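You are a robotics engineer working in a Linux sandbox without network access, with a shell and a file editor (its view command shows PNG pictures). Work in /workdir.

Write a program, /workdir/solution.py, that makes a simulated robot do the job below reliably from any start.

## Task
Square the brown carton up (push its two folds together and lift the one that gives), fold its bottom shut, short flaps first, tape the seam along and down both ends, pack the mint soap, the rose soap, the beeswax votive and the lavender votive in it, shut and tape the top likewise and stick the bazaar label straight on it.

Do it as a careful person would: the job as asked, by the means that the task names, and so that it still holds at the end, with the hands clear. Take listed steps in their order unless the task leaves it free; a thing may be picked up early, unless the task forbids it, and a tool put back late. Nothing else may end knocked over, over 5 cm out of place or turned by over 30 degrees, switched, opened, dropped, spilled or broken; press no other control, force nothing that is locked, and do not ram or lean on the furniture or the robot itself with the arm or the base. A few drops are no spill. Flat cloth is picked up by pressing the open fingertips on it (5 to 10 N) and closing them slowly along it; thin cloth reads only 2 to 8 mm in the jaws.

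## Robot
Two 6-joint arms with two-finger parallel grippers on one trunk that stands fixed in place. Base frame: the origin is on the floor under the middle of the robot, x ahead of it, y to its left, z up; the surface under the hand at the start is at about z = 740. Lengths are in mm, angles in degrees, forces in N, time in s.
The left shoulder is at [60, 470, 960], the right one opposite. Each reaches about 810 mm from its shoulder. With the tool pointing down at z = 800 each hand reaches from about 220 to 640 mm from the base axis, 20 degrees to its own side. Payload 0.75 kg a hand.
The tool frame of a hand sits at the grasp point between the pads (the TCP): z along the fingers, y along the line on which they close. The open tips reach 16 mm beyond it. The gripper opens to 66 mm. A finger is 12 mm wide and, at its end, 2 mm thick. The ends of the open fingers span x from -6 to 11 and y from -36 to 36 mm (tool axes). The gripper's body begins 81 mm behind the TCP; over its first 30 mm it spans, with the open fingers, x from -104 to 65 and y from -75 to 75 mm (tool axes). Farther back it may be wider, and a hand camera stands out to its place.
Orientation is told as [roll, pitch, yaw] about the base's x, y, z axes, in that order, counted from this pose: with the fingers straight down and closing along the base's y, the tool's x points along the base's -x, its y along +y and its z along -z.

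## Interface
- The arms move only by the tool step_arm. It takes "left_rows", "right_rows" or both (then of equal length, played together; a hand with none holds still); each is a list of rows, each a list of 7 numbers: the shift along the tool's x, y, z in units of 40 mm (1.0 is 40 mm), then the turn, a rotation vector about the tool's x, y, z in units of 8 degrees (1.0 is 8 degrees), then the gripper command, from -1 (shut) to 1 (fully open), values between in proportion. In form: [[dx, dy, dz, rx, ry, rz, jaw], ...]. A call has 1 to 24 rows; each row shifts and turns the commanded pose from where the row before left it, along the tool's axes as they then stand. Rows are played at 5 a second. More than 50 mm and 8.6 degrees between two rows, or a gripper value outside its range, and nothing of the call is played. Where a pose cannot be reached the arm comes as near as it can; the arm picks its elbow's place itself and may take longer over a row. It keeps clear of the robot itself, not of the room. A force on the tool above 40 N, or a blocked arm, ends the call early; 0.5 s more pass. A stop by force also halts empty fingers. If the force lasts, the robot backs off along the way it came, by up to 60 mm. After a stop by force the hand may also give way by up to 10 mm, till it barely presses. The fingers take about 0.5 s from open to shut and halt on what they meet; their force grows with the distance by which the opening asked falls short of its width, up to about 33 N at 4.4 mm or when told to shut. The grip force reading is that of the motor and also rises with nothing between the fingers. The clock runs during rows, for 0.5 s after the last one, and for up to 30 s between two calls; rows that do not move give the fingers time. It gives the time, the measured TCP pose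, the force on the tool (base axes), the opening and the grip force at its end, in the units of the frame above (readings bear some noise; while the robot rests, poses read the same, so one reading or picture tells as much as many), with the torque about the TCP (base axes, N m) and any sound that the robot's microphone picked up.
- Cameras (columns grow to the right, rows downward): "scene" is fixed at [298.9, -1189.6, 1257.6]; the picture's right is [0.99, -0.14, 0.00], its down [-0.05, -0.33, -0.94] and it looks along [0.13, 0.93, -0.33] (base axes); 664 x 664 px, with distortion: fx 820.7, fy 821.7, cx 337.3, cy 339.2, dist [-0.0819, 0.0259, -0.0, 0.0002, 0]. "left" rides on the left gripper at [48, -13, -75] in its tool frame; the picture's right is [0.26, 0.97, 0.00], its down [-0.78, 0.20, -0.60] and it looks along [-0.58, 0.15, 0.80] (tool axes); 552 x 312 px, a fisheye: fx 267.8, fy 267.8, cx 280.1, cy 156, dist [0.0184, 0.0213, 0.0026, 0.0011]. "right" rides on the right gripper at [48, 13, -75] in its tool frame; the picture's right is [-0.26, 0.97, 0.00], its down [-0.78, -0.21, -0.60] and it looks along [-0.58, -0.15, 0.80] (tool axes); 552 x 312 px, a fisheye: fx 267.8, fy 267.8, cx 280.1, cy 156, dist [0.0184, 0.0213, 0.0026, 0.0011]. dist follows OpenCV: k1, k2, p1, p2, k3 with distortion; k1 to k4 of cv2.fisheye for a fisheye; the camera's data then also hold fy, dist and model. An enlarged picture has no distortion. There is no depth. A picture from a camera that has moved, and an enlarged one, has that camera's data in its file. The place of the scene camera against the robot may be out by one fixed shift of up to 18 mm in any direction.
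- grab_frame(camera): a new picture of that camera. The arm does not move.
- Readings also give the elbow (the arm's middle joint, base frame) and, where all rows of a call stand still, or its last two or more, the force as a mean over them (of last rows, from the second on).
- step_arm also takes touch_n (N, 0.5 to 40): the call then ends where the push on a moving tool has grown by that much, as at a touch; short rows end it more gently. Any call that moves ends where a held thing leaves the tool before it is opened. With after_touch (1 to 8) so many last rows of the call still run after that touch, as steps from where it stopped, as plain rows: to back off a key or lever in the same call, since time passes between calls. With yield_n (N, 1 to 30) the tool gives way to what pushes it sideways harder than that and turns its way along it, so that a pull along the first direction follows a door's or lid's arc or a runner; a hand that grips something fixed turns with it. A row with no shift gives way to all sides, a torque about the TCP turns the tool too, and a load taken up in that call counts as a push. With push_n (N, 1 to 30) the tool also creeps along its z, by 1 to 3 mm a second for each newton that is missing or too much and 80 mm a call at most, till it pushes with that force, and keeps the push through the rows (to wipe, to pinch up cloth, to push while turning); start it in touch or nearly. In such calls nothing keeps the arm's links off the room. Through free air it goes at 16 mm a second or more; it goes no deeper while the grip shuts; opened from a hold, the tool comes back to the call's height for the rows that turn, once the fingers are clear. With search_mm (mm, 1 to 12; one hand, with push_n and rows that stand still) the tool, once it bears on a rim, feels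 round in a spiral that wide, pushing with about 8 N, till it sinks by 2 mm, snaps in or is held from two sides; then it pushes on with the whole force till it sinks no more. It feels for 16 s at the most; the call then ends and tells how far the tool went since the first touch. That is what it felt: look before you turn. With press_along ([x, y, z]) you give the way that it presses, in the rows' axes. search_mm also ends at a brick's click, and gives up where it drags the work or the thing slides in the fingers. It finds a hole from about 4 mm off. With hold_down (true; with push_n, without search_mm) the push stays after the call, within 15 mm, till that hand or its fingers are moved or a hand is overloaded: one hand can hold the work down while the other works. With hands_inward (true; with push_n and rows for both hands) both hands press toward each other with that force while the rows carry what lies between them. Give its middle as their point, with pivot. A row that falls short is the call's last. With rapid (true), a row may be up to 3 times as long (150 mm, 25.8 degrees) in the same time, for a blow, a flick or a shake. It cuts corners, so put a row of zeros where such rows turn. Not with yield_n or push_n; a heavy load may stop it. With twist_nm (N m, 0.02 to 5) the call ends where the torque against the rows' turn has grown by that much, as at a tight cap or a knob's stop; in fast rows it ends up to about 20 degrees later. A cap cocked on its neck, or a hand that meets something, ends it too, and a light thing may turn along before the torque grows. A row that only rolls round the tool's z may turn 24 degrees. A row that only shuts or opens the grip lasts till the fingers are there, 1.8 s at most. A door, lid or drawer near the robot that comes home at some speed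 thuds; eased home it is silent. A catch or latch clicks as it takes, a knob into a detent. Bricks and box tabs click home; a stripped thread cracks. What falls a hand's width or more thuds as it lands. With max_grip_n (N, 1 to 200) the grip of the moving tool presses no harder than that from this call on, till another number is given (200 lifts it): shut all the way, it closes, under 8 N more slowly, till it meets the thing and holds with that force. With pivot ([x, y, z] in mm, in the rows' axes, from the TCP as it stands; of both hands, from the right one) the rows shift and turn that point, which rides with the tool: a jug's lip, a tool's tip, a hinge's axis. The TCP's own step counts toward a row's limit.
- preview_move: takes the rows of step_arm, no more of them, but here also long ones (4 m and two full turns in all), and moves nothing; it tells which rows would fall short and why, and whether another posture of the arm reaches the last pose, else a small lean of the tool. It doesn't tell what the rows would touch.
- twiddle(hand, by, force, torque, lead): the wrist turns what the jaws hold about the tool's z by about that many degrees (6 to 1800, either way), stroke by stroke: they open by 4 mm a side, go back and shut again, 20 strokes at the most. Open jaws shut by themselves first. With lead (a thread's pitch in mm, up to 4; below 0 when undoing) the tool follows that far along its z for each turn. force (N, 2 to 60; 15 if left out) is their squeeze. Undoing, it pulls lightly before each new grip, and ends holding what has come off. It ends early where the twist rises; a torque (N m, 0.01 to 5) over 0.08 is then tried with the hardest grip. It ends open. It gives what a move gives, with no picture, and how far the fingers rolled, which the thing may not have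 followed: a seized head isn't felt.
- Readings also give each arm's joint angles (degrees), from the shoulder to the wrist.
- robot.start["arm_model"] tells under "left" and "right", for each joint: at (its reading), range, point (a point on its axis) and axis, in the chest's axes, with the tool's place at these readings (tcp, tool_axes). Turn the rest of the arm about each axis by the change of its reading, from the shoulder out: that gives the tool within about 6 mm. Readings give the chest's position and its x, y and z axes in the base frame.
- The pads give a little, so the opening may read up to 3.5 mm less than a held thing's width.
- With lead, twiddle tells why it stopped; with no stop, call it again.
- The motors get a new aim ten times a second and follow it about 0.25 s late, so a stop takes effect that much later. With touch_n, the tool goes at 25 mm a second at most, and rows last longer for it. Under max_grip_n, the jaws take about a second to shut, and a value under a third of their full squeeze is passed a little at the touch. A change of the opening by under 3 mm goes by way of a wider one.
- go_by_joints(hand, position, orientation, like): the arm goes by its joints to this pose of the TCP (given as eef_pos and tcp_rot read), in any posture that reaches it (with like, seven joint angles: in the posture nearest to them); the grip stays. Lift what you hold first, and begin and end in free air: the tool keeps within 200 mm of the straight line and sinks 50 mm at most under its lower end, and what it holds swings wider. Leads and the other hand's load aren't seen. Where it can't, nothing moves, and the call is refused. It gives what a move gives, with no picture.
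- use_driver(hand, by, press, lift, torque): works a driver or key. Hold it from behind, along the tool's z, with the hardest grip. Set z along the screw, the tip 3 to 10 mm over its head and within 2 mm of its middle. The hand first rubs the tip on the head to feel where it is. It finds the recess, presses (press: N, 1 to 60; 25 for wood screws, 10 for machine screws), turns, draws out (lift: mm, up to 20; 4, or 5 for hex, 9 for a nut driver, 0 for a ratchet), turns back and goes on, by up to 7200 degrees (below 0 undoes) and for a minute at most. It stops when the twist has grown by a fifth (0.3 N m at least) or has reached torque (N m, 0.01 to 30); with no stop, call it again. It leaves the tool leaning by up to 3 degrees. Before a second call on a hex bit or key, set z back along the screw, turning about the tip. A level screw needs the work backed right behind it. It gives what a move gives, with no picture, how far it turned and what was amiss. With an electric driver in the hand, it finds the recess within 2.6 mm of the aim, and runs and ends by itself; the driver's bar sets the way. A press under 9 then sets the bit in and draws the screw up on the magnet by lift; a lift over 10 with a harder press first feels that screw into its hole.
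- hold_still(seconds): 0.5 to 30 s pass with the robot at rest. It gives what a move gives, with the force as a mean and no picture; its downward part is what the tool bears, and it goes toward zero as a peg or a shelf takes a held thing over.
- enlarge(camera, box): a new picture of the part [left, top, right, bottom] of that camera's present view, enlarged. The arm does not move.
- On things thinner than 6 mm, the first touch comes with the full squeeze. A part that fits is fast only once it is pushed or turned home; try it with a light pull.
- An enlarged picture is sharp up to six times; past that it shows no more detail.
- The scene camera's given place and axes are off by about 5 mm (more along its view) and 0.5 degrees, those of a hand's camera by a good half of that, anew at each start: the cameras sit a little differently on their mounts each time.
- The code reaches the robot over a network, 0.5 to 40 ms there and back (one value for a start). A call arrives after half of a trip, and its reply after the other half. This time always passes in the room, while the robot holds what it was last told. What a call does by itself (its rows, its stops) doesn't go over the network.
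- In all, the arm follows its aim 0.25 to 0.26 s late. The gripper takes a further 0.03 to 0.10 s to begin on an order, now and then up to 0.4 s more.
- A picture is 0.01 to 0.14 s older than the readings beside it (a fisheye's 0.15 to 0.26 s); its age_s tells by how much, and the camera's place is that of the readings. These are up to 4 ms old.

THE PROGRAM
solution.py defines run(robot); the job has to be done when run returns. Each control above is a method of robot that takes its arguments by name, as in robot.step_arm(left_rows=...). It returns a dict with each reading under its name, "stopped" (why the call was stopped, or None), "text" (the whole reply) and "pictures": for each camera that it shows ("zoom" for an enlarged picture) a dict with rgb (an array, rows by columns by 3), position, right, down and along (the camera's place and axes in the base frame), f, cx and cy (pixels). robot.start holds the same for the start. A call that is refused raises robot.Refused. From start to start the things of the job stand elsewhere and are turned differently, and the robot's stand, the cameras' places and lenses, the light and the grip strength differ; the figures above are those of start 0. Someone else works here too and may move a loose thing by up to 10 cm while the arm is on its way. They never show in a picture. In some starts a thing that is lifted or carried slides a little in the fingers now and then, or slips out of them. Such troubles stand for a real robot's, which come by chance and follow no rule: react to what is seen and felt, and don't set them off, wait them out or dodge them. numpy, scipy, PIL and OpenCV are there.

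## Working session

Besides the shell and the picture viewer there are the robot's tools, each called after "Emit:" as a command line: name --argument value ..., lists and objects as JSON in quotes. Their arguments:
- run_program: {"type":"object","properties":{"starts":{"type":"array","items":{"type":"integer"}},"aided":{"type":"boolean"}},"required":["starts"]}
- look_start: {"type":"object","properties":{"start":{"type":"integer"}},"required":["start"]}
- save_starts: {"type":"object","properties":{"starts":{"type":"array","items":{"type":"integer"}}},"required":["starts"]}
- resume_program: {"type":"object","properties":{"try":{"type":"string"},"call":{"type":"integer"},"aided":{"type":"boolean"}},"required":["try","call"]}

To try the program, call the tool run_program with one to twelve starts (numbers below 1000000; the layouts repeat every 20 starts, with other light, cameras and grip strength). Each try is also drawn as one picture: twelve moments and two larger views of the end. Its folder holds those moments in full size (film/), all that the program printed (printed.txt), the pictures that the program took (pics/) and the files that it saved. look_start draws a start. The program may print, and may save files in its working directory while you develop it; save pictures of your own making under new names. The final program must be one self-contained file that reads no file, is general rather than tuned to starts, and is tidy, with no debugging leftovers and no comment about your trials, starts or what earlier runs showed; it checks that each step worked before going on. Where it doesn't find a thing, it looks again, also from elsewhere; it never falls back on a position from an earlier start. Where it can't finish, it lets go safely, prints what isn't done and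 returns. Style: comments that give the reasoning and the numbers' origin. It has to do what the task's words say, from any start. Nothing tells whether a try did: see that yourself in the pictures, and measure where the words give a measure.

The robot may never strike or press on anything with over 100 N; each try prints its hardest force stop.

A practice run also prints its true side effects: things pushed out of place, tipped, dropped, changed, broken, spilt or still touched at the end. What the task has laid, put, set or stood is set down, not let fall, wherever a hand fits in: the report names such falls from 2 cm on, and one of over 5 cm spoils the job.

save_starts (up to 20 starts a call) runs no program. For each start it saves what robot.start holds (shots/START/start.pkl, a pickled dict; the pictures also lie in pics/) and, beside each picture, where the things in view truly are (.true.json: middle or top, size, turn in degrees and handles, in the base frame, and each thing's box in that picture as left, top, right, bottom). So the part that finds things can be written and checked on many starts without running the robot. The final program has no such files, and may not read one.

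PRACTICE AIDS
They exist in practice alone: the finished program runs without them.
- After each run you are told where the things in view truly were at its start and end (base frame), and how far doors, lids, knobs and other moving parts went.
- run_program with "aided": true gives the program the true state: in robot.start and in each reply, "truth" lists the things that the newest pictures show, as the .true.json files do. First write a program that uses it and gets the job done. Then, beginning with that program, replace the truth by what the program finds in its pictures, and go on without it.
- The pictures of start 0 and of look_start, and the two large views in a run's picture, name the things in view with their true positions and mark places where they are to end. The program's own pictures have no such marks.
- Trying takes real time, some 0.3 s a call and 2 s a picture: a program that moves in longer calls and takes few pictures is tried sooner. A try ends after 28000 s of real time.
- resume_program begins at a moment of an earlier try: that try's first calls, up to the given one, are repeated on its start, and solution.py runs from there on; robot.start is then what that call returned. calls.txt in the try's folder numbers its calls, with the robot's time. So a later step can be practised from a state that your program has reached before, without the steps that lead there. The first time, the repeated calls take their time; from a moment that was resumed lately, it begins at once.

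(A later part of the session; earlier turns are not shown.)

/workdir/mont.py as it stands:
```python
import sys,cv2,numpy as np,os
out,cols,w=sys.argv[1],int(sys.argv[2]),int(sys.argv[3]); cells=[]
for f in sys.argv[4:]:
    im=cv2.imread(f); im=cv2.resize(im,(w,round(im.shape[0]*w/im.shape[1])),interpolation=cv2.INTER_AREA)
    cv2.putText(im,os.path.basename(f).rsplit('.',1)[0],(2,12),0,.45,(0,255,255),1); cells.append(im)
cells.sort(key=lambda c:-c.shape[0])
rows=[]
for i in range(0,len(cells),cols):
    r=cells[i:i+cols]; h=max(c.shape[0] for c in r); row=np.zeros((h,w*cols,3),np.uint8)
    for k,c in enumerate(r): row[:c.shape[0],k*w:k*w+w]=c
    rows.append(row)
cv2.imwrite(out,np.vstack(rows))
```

Emit:
run_program --starts '[0,2,5,9,12,13]' --aided true

```text
start 0: the program ran to its end; ended at 558 s after 267 calls; force stops 0; side effects: none; picture: runs/080_start0/film.png
truly, at the start (base frame, mm): mint soap middle [352.0, 87.0, 753.0], turned 80.0 degrees; brown carton inside top [429.0, -99.0, 818.0], turned -97.0 degrees; rose soap middle [454.0, 107.0, 753.0], turned 168.0 degrees; beeswax votive middle [385.0, 200.0, 758.0], turned 64.0 degrees; lavender votive middle [567.0, 69.0, 758.0], turned 111.0 degrees; bazaar label middle [561.0, 187.0, 815.0], turned -75.0 degrees; brown carton back bottom flap middle [366.0, -242.0, 751.0], turned to 0.0 degrees (shut 90.0, open 0.0); brown carton front bottom flap middle [385.0, -93.0, 742.0], turned to 0.0 degrees (shut 90.0, open 0.0); brown carton left bottom flap middle [393.0, -59.0, 748.0], turned to 0.0 degrees (shut 90.0, open 0.0); brown carton right bottom flap middle [365.0, -277.0, 744.0], turned to -0.0 degrees (shut 90.0, open 0.0); brown carton back wall middle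 [454.0, -253.0, 751.0], turned to 178.0 degrees (shut 90.0, open 0.0); brown carton left wall middle [477.0, -70.0, 748.0], turned to 2.0 degrees (shut 90.0, open 0.0); brown carton right wall middle [449.0, -288.0, 744.0], turned to 2.0 degrees (shut 90.0, open 0.0); label feeder middle [586.0, 194.0, 777.0], turned -75.0 degrees; brown carton back top flap middle [542.0, -265.0, 751.0], turned to 0.0 degrees (shut 90.0, open 0.0); brown carton left top flap middle [562.0, -81.0, 748.0], turned to 0.0 degrees (shut 90.0, open 0.0)
truly, at the end (base frame, mm): brown carton middle [299.0, -344.0, 866.0], turned -19.0 degrees; mint soap middle [352.0, 88.0, 753.0], turned 81.0 degrees; brown carton inside top [325.0, -271.0, 911.0], turned -19.0 degrees; rose soap middle [454.0, 108.0, 753.0], turned 168.0 degrees; lavender votive middle [567.0, 69.0, 758.0], turned 111.0 degrees; bazaar label middle [561.0, 187.0, 815.0], turned -75.0 degrees; brown carton back wall middle [356.0, -201.0, 866.0], turned to 92.6 degrees (shut 90.0, open 0.0); brown carton back bottom flap middle [356.0, -202.0, 955.0], turned to 0.9 degrees (shut 90.0, open 0.0); brown carton back top flap middle [357.0, -201.0, 778.0], turned to -0.5 degrees (shut 90.0, open 0.0); brown carton left bottom flap middle [258.0, -249.0, 913.0], turned to 90.1 degrees (shut 90.0, open 0.0); brown carton left wall middle [222.0, -235.0, 866.0], turned to 87.4 degrees (shut 90.0, open 0.0); brown carton left top flap middle [222.0, -235.0, 781.0], turned to 0.0 degrees (shut 90.0, open 0.0); brown carton right bottom flap middle [398.0, -296.0, 913.0], turned to 90.3 degrees (shut 90.0, open 0.0); brown carton front bottom flap middle [309.0, -315.0, 940.0], turned to 53.3 degrees (shut 90.0, open 0.0);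 brown carton right wall middle [433.0, -310.0, 866.0], turned to 87.4 degrees (shut 90.0, open 0.0); brown carton front top flap middle [301.0, -339.0, 778.0], turned to 7.2 degrees (shut 90.0, open 0.0)
truly, parts that move: brown carton back bottom flap turns from 90 (shut) to 0 (open) degrees: 0 at the start, -2.2 to 10.1 on the way, 0.9 at the end; brown carton front bottom flap turns from 90 (shut) to 0 (open) degrees: 0 at the start, -1.5 to 90.3 on the way, 53.3 at the end; brown carton left bottom flap turns from 90 (shut) to 0 (open) degrees: 0 at the start, 0 to 169.6 on the way, 90.1 at the end; brown carton right bottom flap turns from 90 (shut) to 0 (open) degrees: -0 at the start, -0.1 to 170.4 on the way, 90.3 at the end; brown carton back wall turns from 90 (shut) to 0 (open) degrees: 178 at the start, 52 to 178 on the way, 92.6 at the end; brown carton left wall turns from 90 (shut) to 0 (open) degrees: 2 at the start, 2 to 128 on the way, 87.4 at the end; brown carton right wall turns from 90 (shut) to 0 (open) degrees: 2 at the start, 2 to 128 on the way, 87.4 at the end; brown carton back top flap turns from 90 (shut) to 0 (open) degrees: 0 at the start, -1.3 to 1.3 on the way, -0.5 at the end

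start 2: the program ran to its end; ended at 603 s after 317 calls; force stops 1, the hardest at 48 N; side effects: bazaar gun is still touched; picture: runs/080_start2/film.png
truly, at the start (base frame, mm): mint soap middle [350.0, 62.0, 753.0], turned 69.0 degrees; brown carton inside top [445.0, -126.0, 818.0], turned -109.0 degrees; rose soap middle [384.0, 198.0, 753.0], turned 153.0 degrees; beeswax votive middle [492.0, 93.0, 758.0], turned -67.0 degrees; lavender votive middle [605.0, 75.0, 758.0], turned 20.0 degrees; bazaar label middle [592.0, 201.0, 815.0], turned -86.0 degrees; brown carton front bottom flap middle [403.0, -112.0, 742.0], turned to 0.0 degrees (shut 90.0, open 0.0); brown carton left bottom flap middle [418.0, -80.0, 748.0], turned to 0.0 degrees (shut 90.0, open 0.0); brown carton back bottom flap middle [355.0, -254.0, 751.0], turned to 0.0 degrees (shut 90.0, open 0.0); brown carton left wall middle [498.0, -107.0, 748.0], turned to 2.0 degrees (shut 90.0, open 0.0); brown carton right bottom flap middle [347.0, -288.0, 744.0], turned to -0.0 degrees (shut 90.0, open 0.0); brown carton back wall middle [439.0, -282.0, 751.0], turned to 178.0 degrees (shut 90.0, open 0.0); brown carton right wall middle [428.0, -316.0, 744.0], turned to 2.0 degrees (shut 90.0, open 0.0); brown carton left top flap middle [579.0, -134.0, 748.0], turned to 0.0 degrees (shut 90.0, open 0.0); brown carton front top flap middle [571.0, -169.0, 742.0], turned to 0.0 degrees (shut 90.0, open 0.0); brown carton back top flap middle [523.0, -311.0, 751.0], turned to 0.0 degrees (shut 90.0, open 0.0)
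truly, at the end (base frame, mm): brown carton middle [302.0, -3.0, 866.0], turned -147.0 degrees; mint soap middle [338.0, 76.0, 753.0], turned 68.0 degrees; brown carton inside top [344.0, -67.0, 911.0], turned -147.0 degrees; rose soap middle [384.0, 198.0, 753.0], turned 153.0 degrees; beeswax votive middle [458.0, 134.0, 758.0], turned -54.0 degrees; lavender votive middle [605.0, 75.0, 758.0], turned 20.0 degrees; bazaar label middle [592.0, 201.0, 815.0], turned -86.0 degrees; brown carton back bottom flap middle [373.0, -110.0, 946.0], turned to 41.2 degrees (shut 90.0, open 0.0); red tape gun middle [235.0, -112.0, 1015.0], turned -80.0 degrees; brown carton back wall middle [387.0, -131.0, 867.0], turned to 89.5 degrees (shut 90.0, open 0.0); brown carton front bottom flap middle [319.0, -29.0, 939.0], turned to 54.8 degrees (shut 90.0, open 0.0); brown carton right bottom flap middle [282.0, -107.0, 915.0], turned to 87.7 degrees (shut 90.0, open 0.0); brown carton left bottom flap middle [407.0, -28.0, 912.0], turned to 92.0 degrees (shut 90.0, open 0.0); brown carton right wall middle [250.0, -128.0, 866.0], turned to 90.5 degrees (shut 90.0, open 0.0); brown carton left wall middle [439.0, -7.0, 867.0], turned to 90.5 degrees (shut 90.0, open 0.0); brown carton back top flap middle [386.0, -131.0, 778.0], turned to 1.1 degrees (shut 90.0, open 0.0)
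truly, parts that move: brown carton front bottom flap turns from 90 (shut) to 0 (open) degrees: 0 at the start, -2.6 to 90.4 on the way, 54.8 at the end; brown carton left bottom flap turns from 90 (shut) to 0 (open) degrees: 0 at the start, 0 to 168.9 on the way, 92 at the end; brown carton back bottom flap turns from 90 (shut) to 0 (open) degrees: 0 at the start, -3.4 to 72.3 on the way, 41.2 at the end; brown carton left wall turns from 90 (shut) to 0 (open) degrees: 2 at the start, 2 to 131.7 on the way, 90.5 at the end; brown carton right bottom flap turns from 90 (shut) to 0 (open) degrees: -0 at the start, -0 to 166.9 on the way, 87.7 at the end; brown carton back wall turns from 90 (shut) to 0 (open) degrees: 178 at the start, 48.3 to 178 on the way, 89.5 at the end; brown carton right wall turns from 90 (shut) to 0 (open) degrees: 2 at the start, 2 to 131.7 on the way, 90.5 at the end; brown carton left top flap turns from 90 (shut) to 0 (open) degrees: 0 at the start, 0 to 0 on the way, 0 at the end

start 5: the program ran to its end; ended at 610 s after 300 calls; force stops 0; side effects: none; picture: runs/080_start5/film.png
truly, at the start (base frame, mm): brown carton middle [430.0, -169.0, 742.0], turned -91.0 degrees; mint soap middle [305.0, 54.0, 753.0], turned 81.0 degrees; brown carton inside top [386.0, -168.0, 818.0], turned -91.0 degrees; rose soap middle [446.0, 185.0, 753.0], turned 91.0 degrees; beeswax votive middle [422.0, 37.0, 758.0], turned -78.0 degrees; lavender votive middle [557.0, -18.0, 758.0], turned 31.0 degrees; bazaar label middle [574.0, 112.0, 815.0], turned -99.0 degrees; brown carton left bottom flap middle [346.0, -132.0, 748.0], turned to 0.0 degrees (shut 90.0, open 0.0); brown carton front bottom flap middle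 [341.0, -167.0, 742.0], turned to 0.0 degrees (shut 90.0, open 0.0); brown carton left wall middle [431.0, -134.0, 748.0], turned to 2.0 degrees (shut 90.0, open 0.0); brown carton back bottom flap middle [338.0, -317.0, 751.0], turned to 0.0 degrees (shut 90.0, open 0.0); brown carton left top flap middle [516.0, -136.0, 748.0], turned to 0.0 degrees (shut 90.0, open 0.0); brown carton back wall middle [426.0, -319.0, 751.0], turned to 178.0 degrees (shut 90.0, open 0.0); brown carton front top flap middle [519.0, -172.0, 742.0], turned to 0.0 degrees (shut 90.0, open 0.0); label feeder middle [599.0, 108.0, 777.0], turned -99.0 degrees; brown carton right bottom flap middle [341.0, -352.0, 744.0], turned to -0.0 degrees (shut 90.0, open 0.0)
truly, at the end (base frame, mm): brown carton middle [321.0, -327.0, 866.0], turned -15.0 degrees; mint soap middle [305.0, 54.0, 753.0], turned 81.0 degrees; brown carton inside top [340.0, -253.0, 911.0], turned -15.0 degrees; rose soap middle [446.0, 185.0, 753.0], turned 91.0 degrees; beeswax votive middle [567.0, -627.0, 758.0], turned -87.0 degrees; lavender votive middle [562.0, 3.0, 758.0], turned 34.0 degrees; bazaar label middle [574.0, 112.0, 815.0], turned -99.0 degrees; brown carton back wall middle [366.0, -180.0, 866.0], turned to 92.6 degrees (shut 90.0, open 0.0); brown carton back bottom flap middle [365.0, -183.0, 955.0], turned to 5.2 degrees (shut 90.0, open 0.0); brown carton back top flap middle [366.0, -180.0, 778.0], turned to 0.2 degrees (shut 90.0, open 0.0); brown carton left bottom flap middle [272.0, -236.0, 913.0], turned to 89.7 degrees (shut 90.0, open 0.0); brown carton left wall middle [235.0, -225.0, 866.0], turned to 87.4 degrees (shut 90.0, open 0.0); brown carton right bottom flap middle [415.0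, -271.0, 913.0], turned to 89.7 degrees (shut 90.0, open 0.0); brown carton left top flap middle [236.0, -225.0, 781.0], turned to 1.0 degrees (shut 90.0, open 0.0); brown carton front bottom flap middle [329.0, -297.0, 940.0], turned to 53.2 degrees (shut 90.0, open 0.0); brown carton right wall middle [452.0, -282.0, 866.0], turned to 87.4 degrees (shut 90.0, open 0.0)
truly, parts that move: brown carton left bottom flap turns from 90 (shut) to 0 (open) degrees: 0 at the start, -0.4 to 169.9 on the way, 89.7 at the end; brown carton front bottom flap turns from 90 (shut) to 0 (open) degrees: 0 at the start, -1.5 to 90.4 on the way, 53.2 at the end; brown carton left wall turns from 90 (shut) to 0 (open) degrees: 2 at the start, 2 to 127.2 on the way, 87.4 at the end; brown carton back bottom flap turns from 90 (shut) to 0 (open) degrees: 0 at the start, -6.2 to 23.3 on the way, 5.2 at the end; brown carton left top flap turns from 90 (shut) to 0 (open) degrees: 0 at the start, 0 to 1.3 on the way, 1 at the end; brown carton back wall turns from 90 (shut) to 0 (open) degrees: 178 at the start, 52.8 to 178 on the way, 92.6 at the end; brown carton front top flap turns from 90 (shut) to 0 (open) degrees: 0 at the start, -0.2 to 17.8 on the way, 17.8 at the end; brown carton right bottom flap turns from 90 (shut) to 0 (open) degrees: -0 at the start, -0 to 169.1 on the way, 89.7 at the end

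start 9: the program ran to its end; ended at 1302 s after 727 calls; force stops 0; side effects: none; picture: runs/080_start9/film.png
truly, at the start (base frame, mm): brown carton middle [346.0, -242.0, 742.0], turned -87.0 degrees; mint soap middle [367.0, 30.0, 753.0], turned -105.0 degrees; brown carton inside top [302.0, -244.0, 818.0], turned -87.0 degrees; rose soap middle [467.0, 64.0, 753.0], turned 93.0 degrees; beeswax votive middle [345.0, 120.0, 758.0], turned -22.0 degrees; lavender votive middle [355.0, -53.0, 758.0], turned 12.0 degrees; bazaar label middle [586.0, -47.0, 815.0], turned -85.0 degrees; brown carton left wall middle [345.0, -207.0, 748.0], turned to 2.0 degrees (shut 90.0, open 0.0); brown carton left bottom flap middle [260.0, -211.0, 748.0], turned to 0.0 degrees (shut 90.0, open 0.0); brown carton left top flap middle [430.0, -203.0, 748.0], turned to 0.0 degrees (shut 90.0, open 0.0); brown carton front bottom flap middle [258.0, -246.0, 742.0], turned to 0.0 degrees (shut 90.0, open 0.0); brown carton front top flap middle [435.0, -238.0, 742.0], turned to 0.0 degrees (shut 90.0, open 0.0); brown carton back wall middle [353.0, -392.0, 751.0], turned to 178.0 degrees (shut 90.0, open 0.0); brown carton back bottom flap middle [264.0, -396.0, 751.0], turned to 0.0 degrees (shut 90.0, open 0.0); brown carton back top flap middle [442.0, -388.0, 751.0], turned to 0.0 degrees (shut 90.0, open 0.0); label feeder middle [612.0, -44.0, 777.0], turned -85.0 degrees
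truly, at the end (base frame, mm): brown carton middle [337.0, -252.0, 866.0], turned -46.0 degrees; mint soap middle [369.0, 33.0, 753.0], turned -102.0 degrees; brown carton inside top [392.0, -199.0, 911.0], turned -46.0 degrees; rose soap middle [467.0, 64.0, 753.0], turned 93.0 degrees; beeswax votive middle [345.0, 120.0, 758.0], turned -22.0 degrees; lavender votive middle [290.0, 56.0, 758.0], turned 11.0 degrees; bazaar label middle [586.0, -47.0, 815.0], turned -85.0 degrees; brown carton right bottom flap middle [447.0, -253.0, 913.0], turned to 90.3 degrees (shut 90.0, open 0.0); brown carton right wall middle [473.0, -281.0, 866.0], turned to 87.4 degrees (shut 90.0, open 0.0); brown carton back bottom flap middle [425.0, -177.0, 917.0], turned to 90.3 degrees (shut 90.0, open 0.0); brown carton front bottom flap middle [365.0, -226.0, 917.0], turned to 90.3 degrees (shut 90.0, open 0.0); brown carton back wall middle [452.0, -150.0, 866.0], turned to 92.6 degrees (shut 90.0, open 0.0); brown carton left bottom flap middle [342.0, -149.0, 913.0], turned to 90.2 degrees (shut 90.0, open 0.0); brown carton right top flap middle [473.0, -281.0, 781.0], turned to 0.0 degrees (shut 90.0, open 0.0); brown carton back top flap middle [453.0, -149.0, 778.0], turned to -0.6 degrees (shut 90.0, open 0.0); brown carton front top flap middle [341.0, -248.0, 778.0], turned to 7.5 degrees (shut 90.0, open 0.0)
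truly, parts that move: brown carton left wall turns from 90 (shut) to 0 (open) degrees: 2 at the start, 2 to 124.2 on the way, 87.4 at the end; brown carton left bottom flap turns from 90 (shut) to 0 (open) degrees: 0 at the start, -0.5 to 171 on the way, 90.2 at the end; brown carton left top flap turns from 90 (shut) to 0 (open) degrees: 0 at the start, 0 to 0 on the way, -0 at the end; brown carton front bottom flap turns from 90 (shut) to 0 (open) degrees: 0 at the start, -1.5 to 90.6 on the way, 90.3 at the end; brown carton front top flap turns from 90 (shut) to 0 (open) degrees: 0 at the start, -0.1 to 17.4 on the way, 7.5 at the end; brown carton back wall turns from 90 (shut) to 0 (open) degrees: 178 at the start, 55.8 to 178 on the way, 92.6 at the end; brown carton back bottom flap turns from 90 (shut) to 0 (open) degrees: 0 at the start, -6.1 to 90.4 on the way, 90.3 at the end; brown carton back top flap turns from 90 (shut) to 0 (open) degrees: 0 at the start, -2.3 to 2.9 on the way, -0.6 at the end

start 12: the program ran to its end; ended at 691 s after 365 calls; force stops 0; side effects: none; picture: runs/080_start12/film.png
truly, at the start (base frame, mm): brown carton middle [460.0, -100.0, 742.0], turned -90.0 degrees; mint soap middle [523.0, 79.0, 753.0], turned 117.0 degrees; brown carton inside top [415.0, -100.0, 818.0], turned -90.0 degrees; rose soap middle [494.0, 236.0, 753.0], turned -41.0 degrees; beeswax votive middle [345.0, 150.0, 758.0], turned 126.0 degrees; lavender votive middle [619.0, 51.0, 758.0], turned 103.0 degrees; bazaar label middle [625.0, 170.0, 815.0], turned -90.0 degrees; brown carton left bottom flap middle [375.0, -65.0, 748.0], turned to 0.0 degrees (shut 90.0, open 0.0); brown carton front bottom flap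 middle [371.0, -100.0, 742.0], turned to 0.0 degrees (shut 90.0, open 0.0); brown carton left wall middle [460.0, -65.0, 748.0], turned to 2.0 degrees (shut 90.0, open 0.0); brown carton back bottom flap middle [371.0, -250.0, 751.0], turned to 0.0 degrees (shut 90.0, open 0.0); brown carton back wall middle [460.0, -250.0, 751.0], turned to 178.0 degrees (shut 90.0, open 0.0); brown carton left top flap middle [545.0, -65.0, 748.0], turned to 0.0 degrees (shut 90.0, open 0.0); brown carton front top flap middle [549.0, -100.0, 742.0], turned to 0.0 degrees (shut 90.0, open 0.0); brown carton back top flap middle [549.0, -250.0, 751.0], turned to 0.0 degrees (shut 90.0, open 0.0); label feeder middle [651.0, 170.0, 777.0], turned -90.0 degrees
truly, at the end (base frame, mm): brown carton middle [444.0, 267.0, 889.0], turned 42.0 degrees; mint soap middle [530.0, 92.0, 753.0], turned 110.0 degrees; brown carton inside top [359.0, 250.0, 871.0], turned 42.0 degrees; rose soap middle [494.0, 236.0, 753.0], turned -41.0 degrees; lavender votive middle [657.0, 53.0, 758.0], turned 115.0 degrees; bazaar label middle [625.0, 170.0, 815.0], turned -90.0 degrees; brown carton left wall middle [369.0, 199.0, 978.0], turned to 89.1 degrees (shut 90.0, open 0.0); brown carton left bottom flap middle [345.0, 240.0, 941.0], turned to 90.7 degrees (shut 90.0, open 0.0); brown carton left top flap middle [426.0, 136.0, 978.0], turned to -0.4 degrees (shut 90.0, open 0.0); brown carton front bottom flap middle [374.0, 314.0, 884.0], turned to 33.8 degrees (shut 90.0, open 0.0); brown carton back bottom flap middle [281.0, 237.0, 852.0], turned to 12.1 degrees (shut 90.0, open 0.0); brown carton back wall middle [335.0, 167.0, 850.0], turned to 90.9 degrees (shut 90.0, open 0.0); brown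 carton front top flap middle [504.0, 202.0, 889.0], turned to -0.1 degrees (shut 90.0, open 0.0); brown carton back top flap middle [393.0, 100.0, 849.0], turned to -3.0 degrees (shut 90.0, open 0.0); brown carton right bottom flap middle [369.0, 265.0, 798.0], turned to 86.3 degrees (shut 90.0, open 0.0); brown carton right wall middle [410.0, 236.0, 761.0], turned to 89.1 degrees (shut 90.0, open 0.0)
truly, parts that move: brown carton left bottom flap turns from 90 (shut) to 0 (open) degrees: 0 at the start, 0 to 172 on the way, 90.7 at the end; brown carton front bottom flap turns from 90 (shut) to 0 (open) degrees: 0 at the start, -1.8 to 90.4 on the way, 33.8 at the end; brown carton left wall turns from 90 (shut) to 0 (open) degrees: 2 at the start, 2 to 128.4 on the way, 89.1 at the end; brown carton back bottom flap turns from 90 (shut) to 0 (open) degrees: 0 at the start, -5 to 71.4 on the way, 12.1 at the end; brown carton back wall turns from 90 (shut) to 0 (open) degrees: 178 at the start, 51.6 to 178 on the way, 90.9 at the end; brown carton left top flap turns from 90 (shut) to 0 (open) degrees: 0 at the start, -12.7 to 2.5 on the way, -0.4 at the end; brown carton front top flap turns from 90 (shut) to 0 (open) degrees: 0 at the start, -0.1 to 3.4 on the way, -0.1 at the end; brown carton back top flap turns from 90 (shut) to 0 (open) degrees: 0 at the start, -15.7 to 3.8 on the way, -3 at the end

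start 13: the program ran to its end; ended at 531 s after 248 calls; force stops 0; side effects: none; picture: runs/080_start13/film.png
truly, at the start (base frame, mm): brown carton middle [460.0, -50.0, 742.0], turned -90.0 degrees; mint soap middle [413.0, 246.0, 753.0], turned -174.0 degrees; brown carton inside top [415.0, -50.0, 818.0], turned -90.0 degrees; rose soap middle [516.0, 263.0, 753.0], turned -86.0 degrees; beeswax votive middle [401.0, 97.0, 758.0], turned 82.0 degrees; lavender votive middle [643.0, 102.0, 758.0], turned 173.0 degrees; bazaar label middle [625.0, 220.0, 815.0], turned -90.0 degrees; brown carton front bottom flap middle [371.0, -50.0, 742.0], turned to 0.0 degrees (shut 90.0, open 0.0); brown carton left bottom flap middle [375.0, -15.0, 748.0], turned to 0.0 degrees (shut 90.0, open 0.0); brown carton back bottom flap middle [371.0, -200.0, 751.0], turned to 0.0 degrees (shut 90.0, open 0.0); brown carton left wall middle [460.0, -15.0, 748.0], turned to 2.0 degrees (shut 90.0, open 0.0); brown carton back wall middle [460.0, -200.0, 751.0], turned to 178.0 degrees (shut 90.0, open 0.0); brown carton right bottom flap middle [375.0, -235.0, 744.0], turned to -0.0 degrees (shut 90.0, open 0.0); label feeder middle [651.0, 220.0, 777.0], turned -90.0 degrees; brown carton right wall middle [460.0, -235.0, 744.0], turned to 2.0 degrees (shut 90.0, open 0.0); brown carton left top flap middle [545.0, -15.0, 748.0], turned to 0.0 degrees (shut 90.0, open 0.0)
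truly, at the end (base frame, mm): brown carton middle [319.0, -329.0, 866.0], turned -14.0 degrees; mint soap middle [413.0, 246.0, 753.0], turned -174.0 degrees; brown carton inside top [338.0, -254.0, 911.0], turned -14.0 degrees; rose soap middle [516.0, 263.0, 753.0], turned -86.0 degrees; beeswax votive middle [407.0, 138.0, 758.0], turned 87.0 degrees; lavender votive middle [349.0, 160.0, 758.0], turned 142.0 degrees; bazaar label middle [625.0, 220.0, 815.0], turned -90.0 degrees; brown carton back wall middle [363.0, -181.0, 866.0], turned to 92.6 degrees (shut 90.0, open 0.0); brown carton back bottom flap middle [363.0, -184.0, 955.0], turned to 3.9 degrees (shut 90.0, open 0.0); brown carton back top flap middle [364.0, -181.0, 778.0], turned to -0.5 degrees (shut 90.0, open 0.0); brown carton left bottom flap middle [270.0, -239.0, 913.0], turned to 89.9 degrees (shut 90.0, open 0.0); brown carton left wall middle [233.0, -227.0, 866.0], turned to 87.4 degrees (shut 90.0, open 0.0); brown carton right bottom flap middle [413.0, -272.0, 913.0], turned to 89.8 degrees (shut 90.0, open 0.0); brown carton left top flap middle [234.0, -227.0, 781.0], turned to 1.2 degrees (shut 90.0, open 0.0); brown carton front bottom flap middle [327.0, -299.0, 940.0], turned to 53.2 degrees (shut 90.0, open 0.0); brown carton right wall middle [450.0, -282.0, 866.0], turned to 87.4 degrees (shut 90.0, open 0.0)
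truly, parts that move: brown carton front bottom flap turns from 90 (shut) to 0 (open) degrees: 0 at the start, -1.9 to 90.4 on the way, 53.2 at the end; brown carton left bottom flap turns from 90 (shut) to 0 (open) degrees: 0 at the start, 0 to 163.9 on the way, 89.9 at the end; brown carton back bottom flap turns from 90 (shut) to 0 (open) degrees: 0 at the start, -2.9 to 14.2 on the way, 3.9 at the end; brown carton left wall turns from 90 (shut) to 0 (open) degrees: 2 at the start, 2 to 128.9 on the way, 87.4 at the end; brown carton back wall turns from 90 (shut) to 0 (open) degrees: 178 at the start, 51.1 to 178 on the way, 92.6 at the end; brown carton right bottom flap turns from 90 (shut) to 0 (open) degrees: -0 at the start, -0 to 169.4 on the way, 89.8 at the end; brown carton right wall turns from 90 (shut) to 0 (open) degrees: 2 at the start, 2 to 128.9 on the way, 87.4 at the end; brown carton left top flap turns from 90 (shut) to 0 (open) degrees: 0 at the start, 0 to 1.8 on the way, 1.2 at the end
```

```bash
cd /workdir; ls; ls fin; wc fin/*; cat last.sh; ls -d tries/* 2>/dev/null | tail -8
```

```text
__pycache__
all.py
an.py
dev.py
dry.py
ed.py
exp.py
fin
fl.py
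flib.py
fp.py
gunx.py
last.sh
lay.py
layouts.pkl
lb.py
lib.py
mk.sh
mont.py
pics
pk.py
runs
shots
solution.py
sq.py
src
start0
tp.py
ut.py
x0.py
x1.py
01kin.py
02room.py
03see.py
04arm.py
05things.py
06find.py
07goods.py
08open.py
09flaps.py
10tape.py
11pack.py
12label.py
13job.py
   160    879   5526 fin/01kin.py
    98    629   4595 fin/02room.py
   254   1903  14101 fin/03see.py
   300   1944  15020 fin/04arm.py
   158   1127   7567 fin/05things.py
   169   1095   8790 fin/06find.py
   153   1144   8874 fin/07goods.py
   272   2077  15707 fin/08open.py
   175   1453  10391 fin/09flaps.py
   191   1334  10191 fin/10tape.py
    88    644   5129 fin/11pack.py
    81    497   4158 fin/12label.py
    18     80    883 fin/13job.py
  2117  14806 110932 total
#!/bin/bash
rm -f pics/a.png; N=$(ls runs | tail -1 | cut -c1-3); date +%H:%M
for D in $(ls -dv runs/${N}_*); do echo "## $D" $(tail -1 $D/calls.txt | cut -c1-30); tail -${T:-200} $D/log.txt | cut -c1-${W:-220}; tail -4 $D/printed.txt | cut -c1-200; done
ls runs/${N}_*/s[0-9]*.jpg >/dev/null 2>&1 && python3 mont.py pics/a.png ${1:-4} ${2:-480} runs/${N}_*/s[0-9]*.jpg
```

```bash
cd /workdir; W=170 T=45 ./last.sh 5 380; ls runs | tail -6; ls runs/080_*9* | head -30
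```

```text
02:07
## runs/080_start0 267 557.9 s enlarge
   [75] see [491.   6. -97.   3.] 0.92 157
   [100] see [500.  12. -97.  80.] 0.84 289
[100] t=218 square the carton | inside nan -97.0 tilt nan walls [79.9, 79.9, 100.1] bottom [0.6, -0.1, 0.0, 0.1] top [0.0, -0.1, 0.1, 0.1]
   [112] see [ 392. -199.  133.   79.    0.   -1.    2.   -0.] 0.89 240
   [135] see [ 363. -173.  129.   86.    0.   -3.    2.    1.] 0.87 257
   [164] see [ 363. -174.  129.   86.   54.   -2.    1.   -2.] 0.86 277
   [171] see [ 359. -165.  127.   87.   95.   -3.    2.   -0.] 0.88 270
   [191] see [ 377. -204.  132.   87.   89.   -6.   28.   -2.] 0.75 226
   [213] see [ 371. -197.  132.   87.   88.   -6.   52.   -1.] 0.72 247
   [223] see [ 386. -207.  131.   88.   88.   -7.   93.   -0.] 0.74 232
[223] t=447 fold the bottom's short flaps | inside nan -49.0 tilt nan walls [87.4, 87.4, 92.6] bottom [88.7, 93.5, -1.4, -1.4] top [0.0, -0.1, 0.9, 1.0]
   [239] see [ 364. -226.  131.   87.   87.   89.   86.    6.] 0.66 178
   [242] see [ 365. -227.  131.   87.   87.   86.   86.    4.] 0.74 343
   [261] see [ 329. -242.  141.   88.   87.   90.   86.   90.] 0.31 42
   [263] see [ 363. -192.  161.   87.   87.   97.   89.   91.] 0.21 60
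   [265] see [ 329. -272.  161.   86.   87.   55.   86.   91.] 0.59 201
[265] TROUBLE shut and tape the bottom the carton is not seen standing
## runs/080_start2 317 603.4 s enlarge
   [53] left set the beeswax votive down: gap 27 worth 9 az -75 lean 28
   [66] left reach the left fold: gap 2 worth -8 az -78 lean 37
   [96] see [ 527.  -15. -110.   82.] 0.86 230
[96] t=206 square the carton | inside nan -110.0 tilt nan walls [81.6, 81.6, 98.4] bottom [0.0, -0.0, 0.1, 0.0] top [0.0, -0.0, 0.2, 0.0]
   [108] see [ 393. -200.  133.   80.    1.   -0.    1.   -2.] 0.9 250
   [110] left tip a flap over: gap 1 worth -6 az -37 lean 88
   [135] see [ 381. -171.  144.   87.   34.    2.    2.   -1.] 0.87 290
   [157] see [ 383. -159.  147.   88.   40.    1.    1.   -2.] 0.79 255
   [166] see [ 377. -150.  149.   87.   93.    1.    1.   -2.] 0.82 258
   [166] right tip a flap over: gap 1 worth -6 az 126 lean 88
   [184] see [ 397. -148.  143.   87.   86.    1.   26.   -2.] 0.78 266
   [207] see [ 407. -169.  148.   88.   86.   -1.   49.   -3.] 0.75 245
   [217] see [ 421. -176.  148.   88.   86.   -5.   93.   -2.] 0.74 229
[217] t=434 fold the bottom's short flaps | inside nan -33.0 tilt nan walls [87.4, 87.4, 92.6] bottom [88.2, 92.9, -1.4, -1.1] top [0.0, -0.0, 0.8, 1.3]
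   [231] see [ 398. -196.  134.   89.   86.   -6.   85.   -1.] 0.73 233
   [248] see [ 373. -221.  133.   88.   89.   90.   89.    0.] 0.72 181
   [265] see [ 370. -225.  129.   87.   89.   88.   89.   90.] 0.86 143
    [296] press_wall 14.25 0
  [313] heard snap
  [315] STOP stopped in row 12 (left hand): the force on the tool passed its limit at 48 N (t
[315] TROUBLE shut and tape the bottom the left hand was stopped: stopped in row 12 (left hand): the force on the tool passed its limit at 48 N (the readings are from aft
## runs/080_start5 300 610.2 s enlarge
   [62] right set the beeswax votive down: gap 30 worth 9 az 30 lean 40
   [76] left reach the left fold: gap 2 worth 1 az -92 lean 32
   [108] see [444. -52. -93.  81.] 0.82 231
[108] t=236 square the carton | inside nan -93.0 tilt nan walls [79.7, 79.7, 100.3] bottom [0.0, -0.0, 0.1, 0.0] top [1.3, -0.0, 0.1, 0.0]
   [118] see [ 392. -192.  133.   78.    1.    0.    1.   -2.] 0.84 238
   [120] left tip a flap over: gap 2 worth -5 az -38 lean 88
   [146] see [ 372. -176.  139.   90.   33.    3.    1.   -4.] 0.87 271
   [173] see [ 349. -147.  142.   86.   22.   -1.    0.   -4.] 0.83 278
   [204] see [ 334. -135.  141.   87.   53.   -1.   -1.   -3.] 0.86 271
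   [211] see [ 327. -126.  139.   87.   90.   -1.    0.   -4.] 0.82 247
   [231] see [ 353. -159.  141.   88.   88.   -3.   46.   -5.] 0.72 227
   [242] see [ 368. -168.  141.   88.   88.   -3.   94.   -4.] 0.73 238
[242] t=482 fold the bottom's short flaps | inside nan -40.0 tilt nan walls [87.4, 87.4, 92.6] bottom [89.0, 93.2, -1.4, -1.4] top [1.0, -0.0, 0.6, 1.1]
   [257] see [ 401. -195.  133.   88.   89.   -5.   93.   -2.] 0.71 220
   [277] see [ 375. -216.  132.   88.   90.   88.   90.    2.] 0.75 194
   [294] see [ 341. -230.  148.   91.   91.   93.   90.   91.] 0.27 49
   [296] see [ 351. -213.  131.   90.   88.   97.   86.   93.] 0.15 45
   [298] see [ 359. -210.  134.   92.   90.   87.   90.   90.] 0.19 46
[298] TROUBLE shut and tape the bottom the carton is not seen standing
## runs/080_start9 727 1302.2 s enlarge
   [56] right set the lavender votive down: gap 13 worth 9 az 150 lean 28
   [98] see [ 355. -113.  -89.   78.] 0.8 180
[98] t=214 square the carton | inside nan -89.0 tilt nan walls [77.7, 77.7, 102.3] bottom [0.0, -0.0, 0.1, 0.0] top [0.0, -0.0, 0.1, 0.0]
   [109] see [ 390. -196.  133.   76.    4.    1.    1.   -3.] 0.89 254
   [111] left tip a flap over: gap 1 worth -6 az -41 lean 88
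   [137] see [ 365. -171.  142.   89.   20.    3.    1.   -4.] 0.9 276
   [159] see [ 348. -150.  144.   87.   51.    1.   -1.   -4.] 0.87 279
   [168] see [ 341. -141.  143.   87.   92.    1.   -1.   -4.] 0.87 273
   [185] see [ 366. -170.  148.   87.   87.   -3.   47.   -5.] 0.77 225
   [194] see [ 385. -177.  147.   88.   88.   -3.   95.   -4.] 0.79 228
[194] t=408 fold the bottom's short flaps | inside nan -34.0 tilt nan walls [87.4, 87.4, 92.6] bottom [89.9, 93.0, -1.4, -1.4] top [-0.0, -0.0, 0.3, 1.3]
   [209] see [ 401. -194.  133.   88.   89.   -4.   92.   -3.] 0.77 238
   [225] see [ 379. -216.  133.   87.   88.   38.   88.    5.] 0.74 191
   [231] see [ 383. -205.  136.   87.   89.   55.   93.   -4.] 0.72 204
   [247] see [ 398. -193.  134.   88.   88.   53.   89.   -3.] 0.76 207
   [269] see [ 382. -215.  132.   88.   90.   90.   89.   -1.] 0.83 229
   [283] see [ 377. -220.  131.   87.   92.   88.   90.   80.] 0.94 137
   [290] see [ 381. -216.  130.   87.   89.   56.   92.   53.] 0.83 236
   [307] see [ 397. -194.  135.   87.   90.   55.   91.   53.] 0.8 226
   [328] see [ 383. -216.  132.   87.   90.   90.   91.   55.] 0.68 153
   [345] see [ 380. -217.  135.   87.   90.   89.   99.   84.] 0.9 131
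    [380] press_wall 13.0 0
    [420] press_wall -14.25 0
  [422] heard snap
    [423] lay_strip False 
   [446] see [ 381. -214.  134.   89.   90.   84.   99.   84.] 0.69 158
   [464] see [ 399. -194.  134.   88.   90.   81.   99.   83.] 0.78 161
   [484] see [ 399. -197.  134.   88.   90.   86.   99.   90.] 0.88 168
   [501] see [ 394. -199.  135.   87.   90.   86.   99.   90.] 0.94 107
    [533] press_wall 14.25 0
    [573] press_wall -13.0 0
  [575] heard snap
    [576] lay_strip False 
   [599] see [ 395. -198.  135.   88.   90.   84.   99.   89.] 0.76 159
   [617] see [ 398. -199.  134.   89.   90.   86.   99.   91.] 0.83 164
   [631] see [ 393. -200.  135.   88.   90.   87.   99.   90.] 0.92 102
    [662] press_wall 10.5 0
    [697] press_wall -14.25 0
  [699] heard snap
    [700] lay_strip False 
   [725] see [ 395. -199.  135.   87.   90.   84.   99.   90.] 0.77 160
[725] TROUBLE shut and tape the bottom the tape does not go on in one piece
## runs/080_start12 365 691.3 s enlarge
   [86] see [461.  24. -93.  81.] 0.9 309
[86] t=204 square the carton | inside nan -92.0 tilt nan walls [80.3, 80.3, 99.7] bottom [0.0, -0.0, 0.1, 0.0] top [0.0, -0.0, 0.1, 0.0]
   [98] see [ 384. -189.  132.   80.    3.    1.   -1.   -4.] 0.87 252
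   [100] left tip a flap over: gap 1 worth -6 az -38 lean 88
   [123] see [ 383. -171.  143.   88.   34.    3.   -1.   -5.] 0.9 300
   [148] see [ 357. -146.  144.   87.   51.   -0.   -2.   -5.] 0.88 312
   [158] see [ 351. -135.  143.   87.   85.   -1.   -2.   -5.] 0.86 271
   [176] see [ 379. -168.  144.   88.   92.   -2.   46.   -8.] 0.79 233
   [187] see [ 394. -173.  144.   89.   93.   -2.  118.   -6.] 0.79 236
[187] t=403 fold the bottom's short flaps | inside nan -36.0 tilt nan walls [87.4, 87.4, 92.6] bottom [92.7, 93.5, -1.4, -1.4] top [0.0, -0.0, 0.1, 1.3]
   [205] see [ 405. -197.  133.   87.   92.   -4.   93.   -4.] 0.85 273
   [225] see [ 376. -223.  133.   89.   91.   91.   89.   -4.] 0.81 198
   [242] see [ 354. -238.  121.   89.   91.   91.   89.   90.] 0.75 103
    [276] press_wall 14.25 0
  [291] heard snap
    [328] press_wall -14.25 0
    [331] lay_strip False 
  [354] heard thud
   [359] see [ 389. -188.  134.   89.   85.   91.   89.   85.] 0.1 26
   [361] see [ 407. -143.  104.   89.   91.   92.   89.   92.] 0.09 22
   [363] see [ 409. -174.  119.   90.   91.   91.   89.   90.] 0.07 18
[363] TROUBLE shut and tape the bottom the carton is not seen standing
## runs/080_start13 248 530.8 s enlarge
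   [45] left grip the lavender votive: gap 2 worth -7 az -13 lean 43
   [53] left set the lavender votive down: gap 24 worth 9 az -90 lean 32
   [98] see [468.  67. -92.  81.] 0.85 314
[98] t=210 square the carton | inside nan -92.0 tilt nan walls [80.6, 80.6, 99.4] bottom [0.1, -0.0, 0.1, 0.0] top [0.0, -0.0, 0.1, 0.0]
   [110] see [ 394. -196.  133.   79.    2.   -1.    1.   -2.] 0.74 201
   [132] see [ 356. -170.  126.   85.    1.   -3.    2.   -1.] 0.83 260
   [159] see [ 365. -185.  125.   86.   55.   -3.    1.   -1.] 0.73 215
  [161] STOP stopped in row 15 (right hand): the held thing left the tool; the commanded pose
   [165] see [ 365. -178.  122.   86.  108.   -3.    2.    0.] 0.84 215
   [184] see [ 381. -217.  128.   86.   87.   -3.   45.   -0.] 0.75 203
   [193] see [ 392. -226.  126.   88.   87.   -5.   93.   -1.] 0.7 206
[193] t=399 fold the bottom's short flaps | inside nan -54.0 tilt nan walls [87.4, 87.4, 92.6] bottom [88.4, 93.6, -1.4, -1.4] top [1.2, -0.0, 0.9, 1.2]
   [209] see [ 399. -193.  134.   88.   87.   -6.   92.   -1.] 0.74 229
   [225] see [ 376. -221.  132.   88.   91.   91.   90.    1.] 0.74 192
   [242] see [ 341. -234.  149.   92.   91.   91.   90.   94.] 0.24 44
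   [244] see [ 371. -166.  163.   88.   91.   95.   90.   90.] 0.18 50
   [246] see [ 342. -254.  165.   88.   91.   83.   90.   89.] 0.44 119
[246] TROUBLE shut and tape the bottom the carton is not seen standing
080_start0
080_start12
080_start13
080_start2
080_start5
080_start9
calls.txt
ck_109_2.txt
ck_194_3.txt
ck_48_0.txt
ck_98_1.txt
film
film.png
log.txt
pics
printed.txt
rec.pkl
s727_trouble.jpg
solution.py
views.pkl
```

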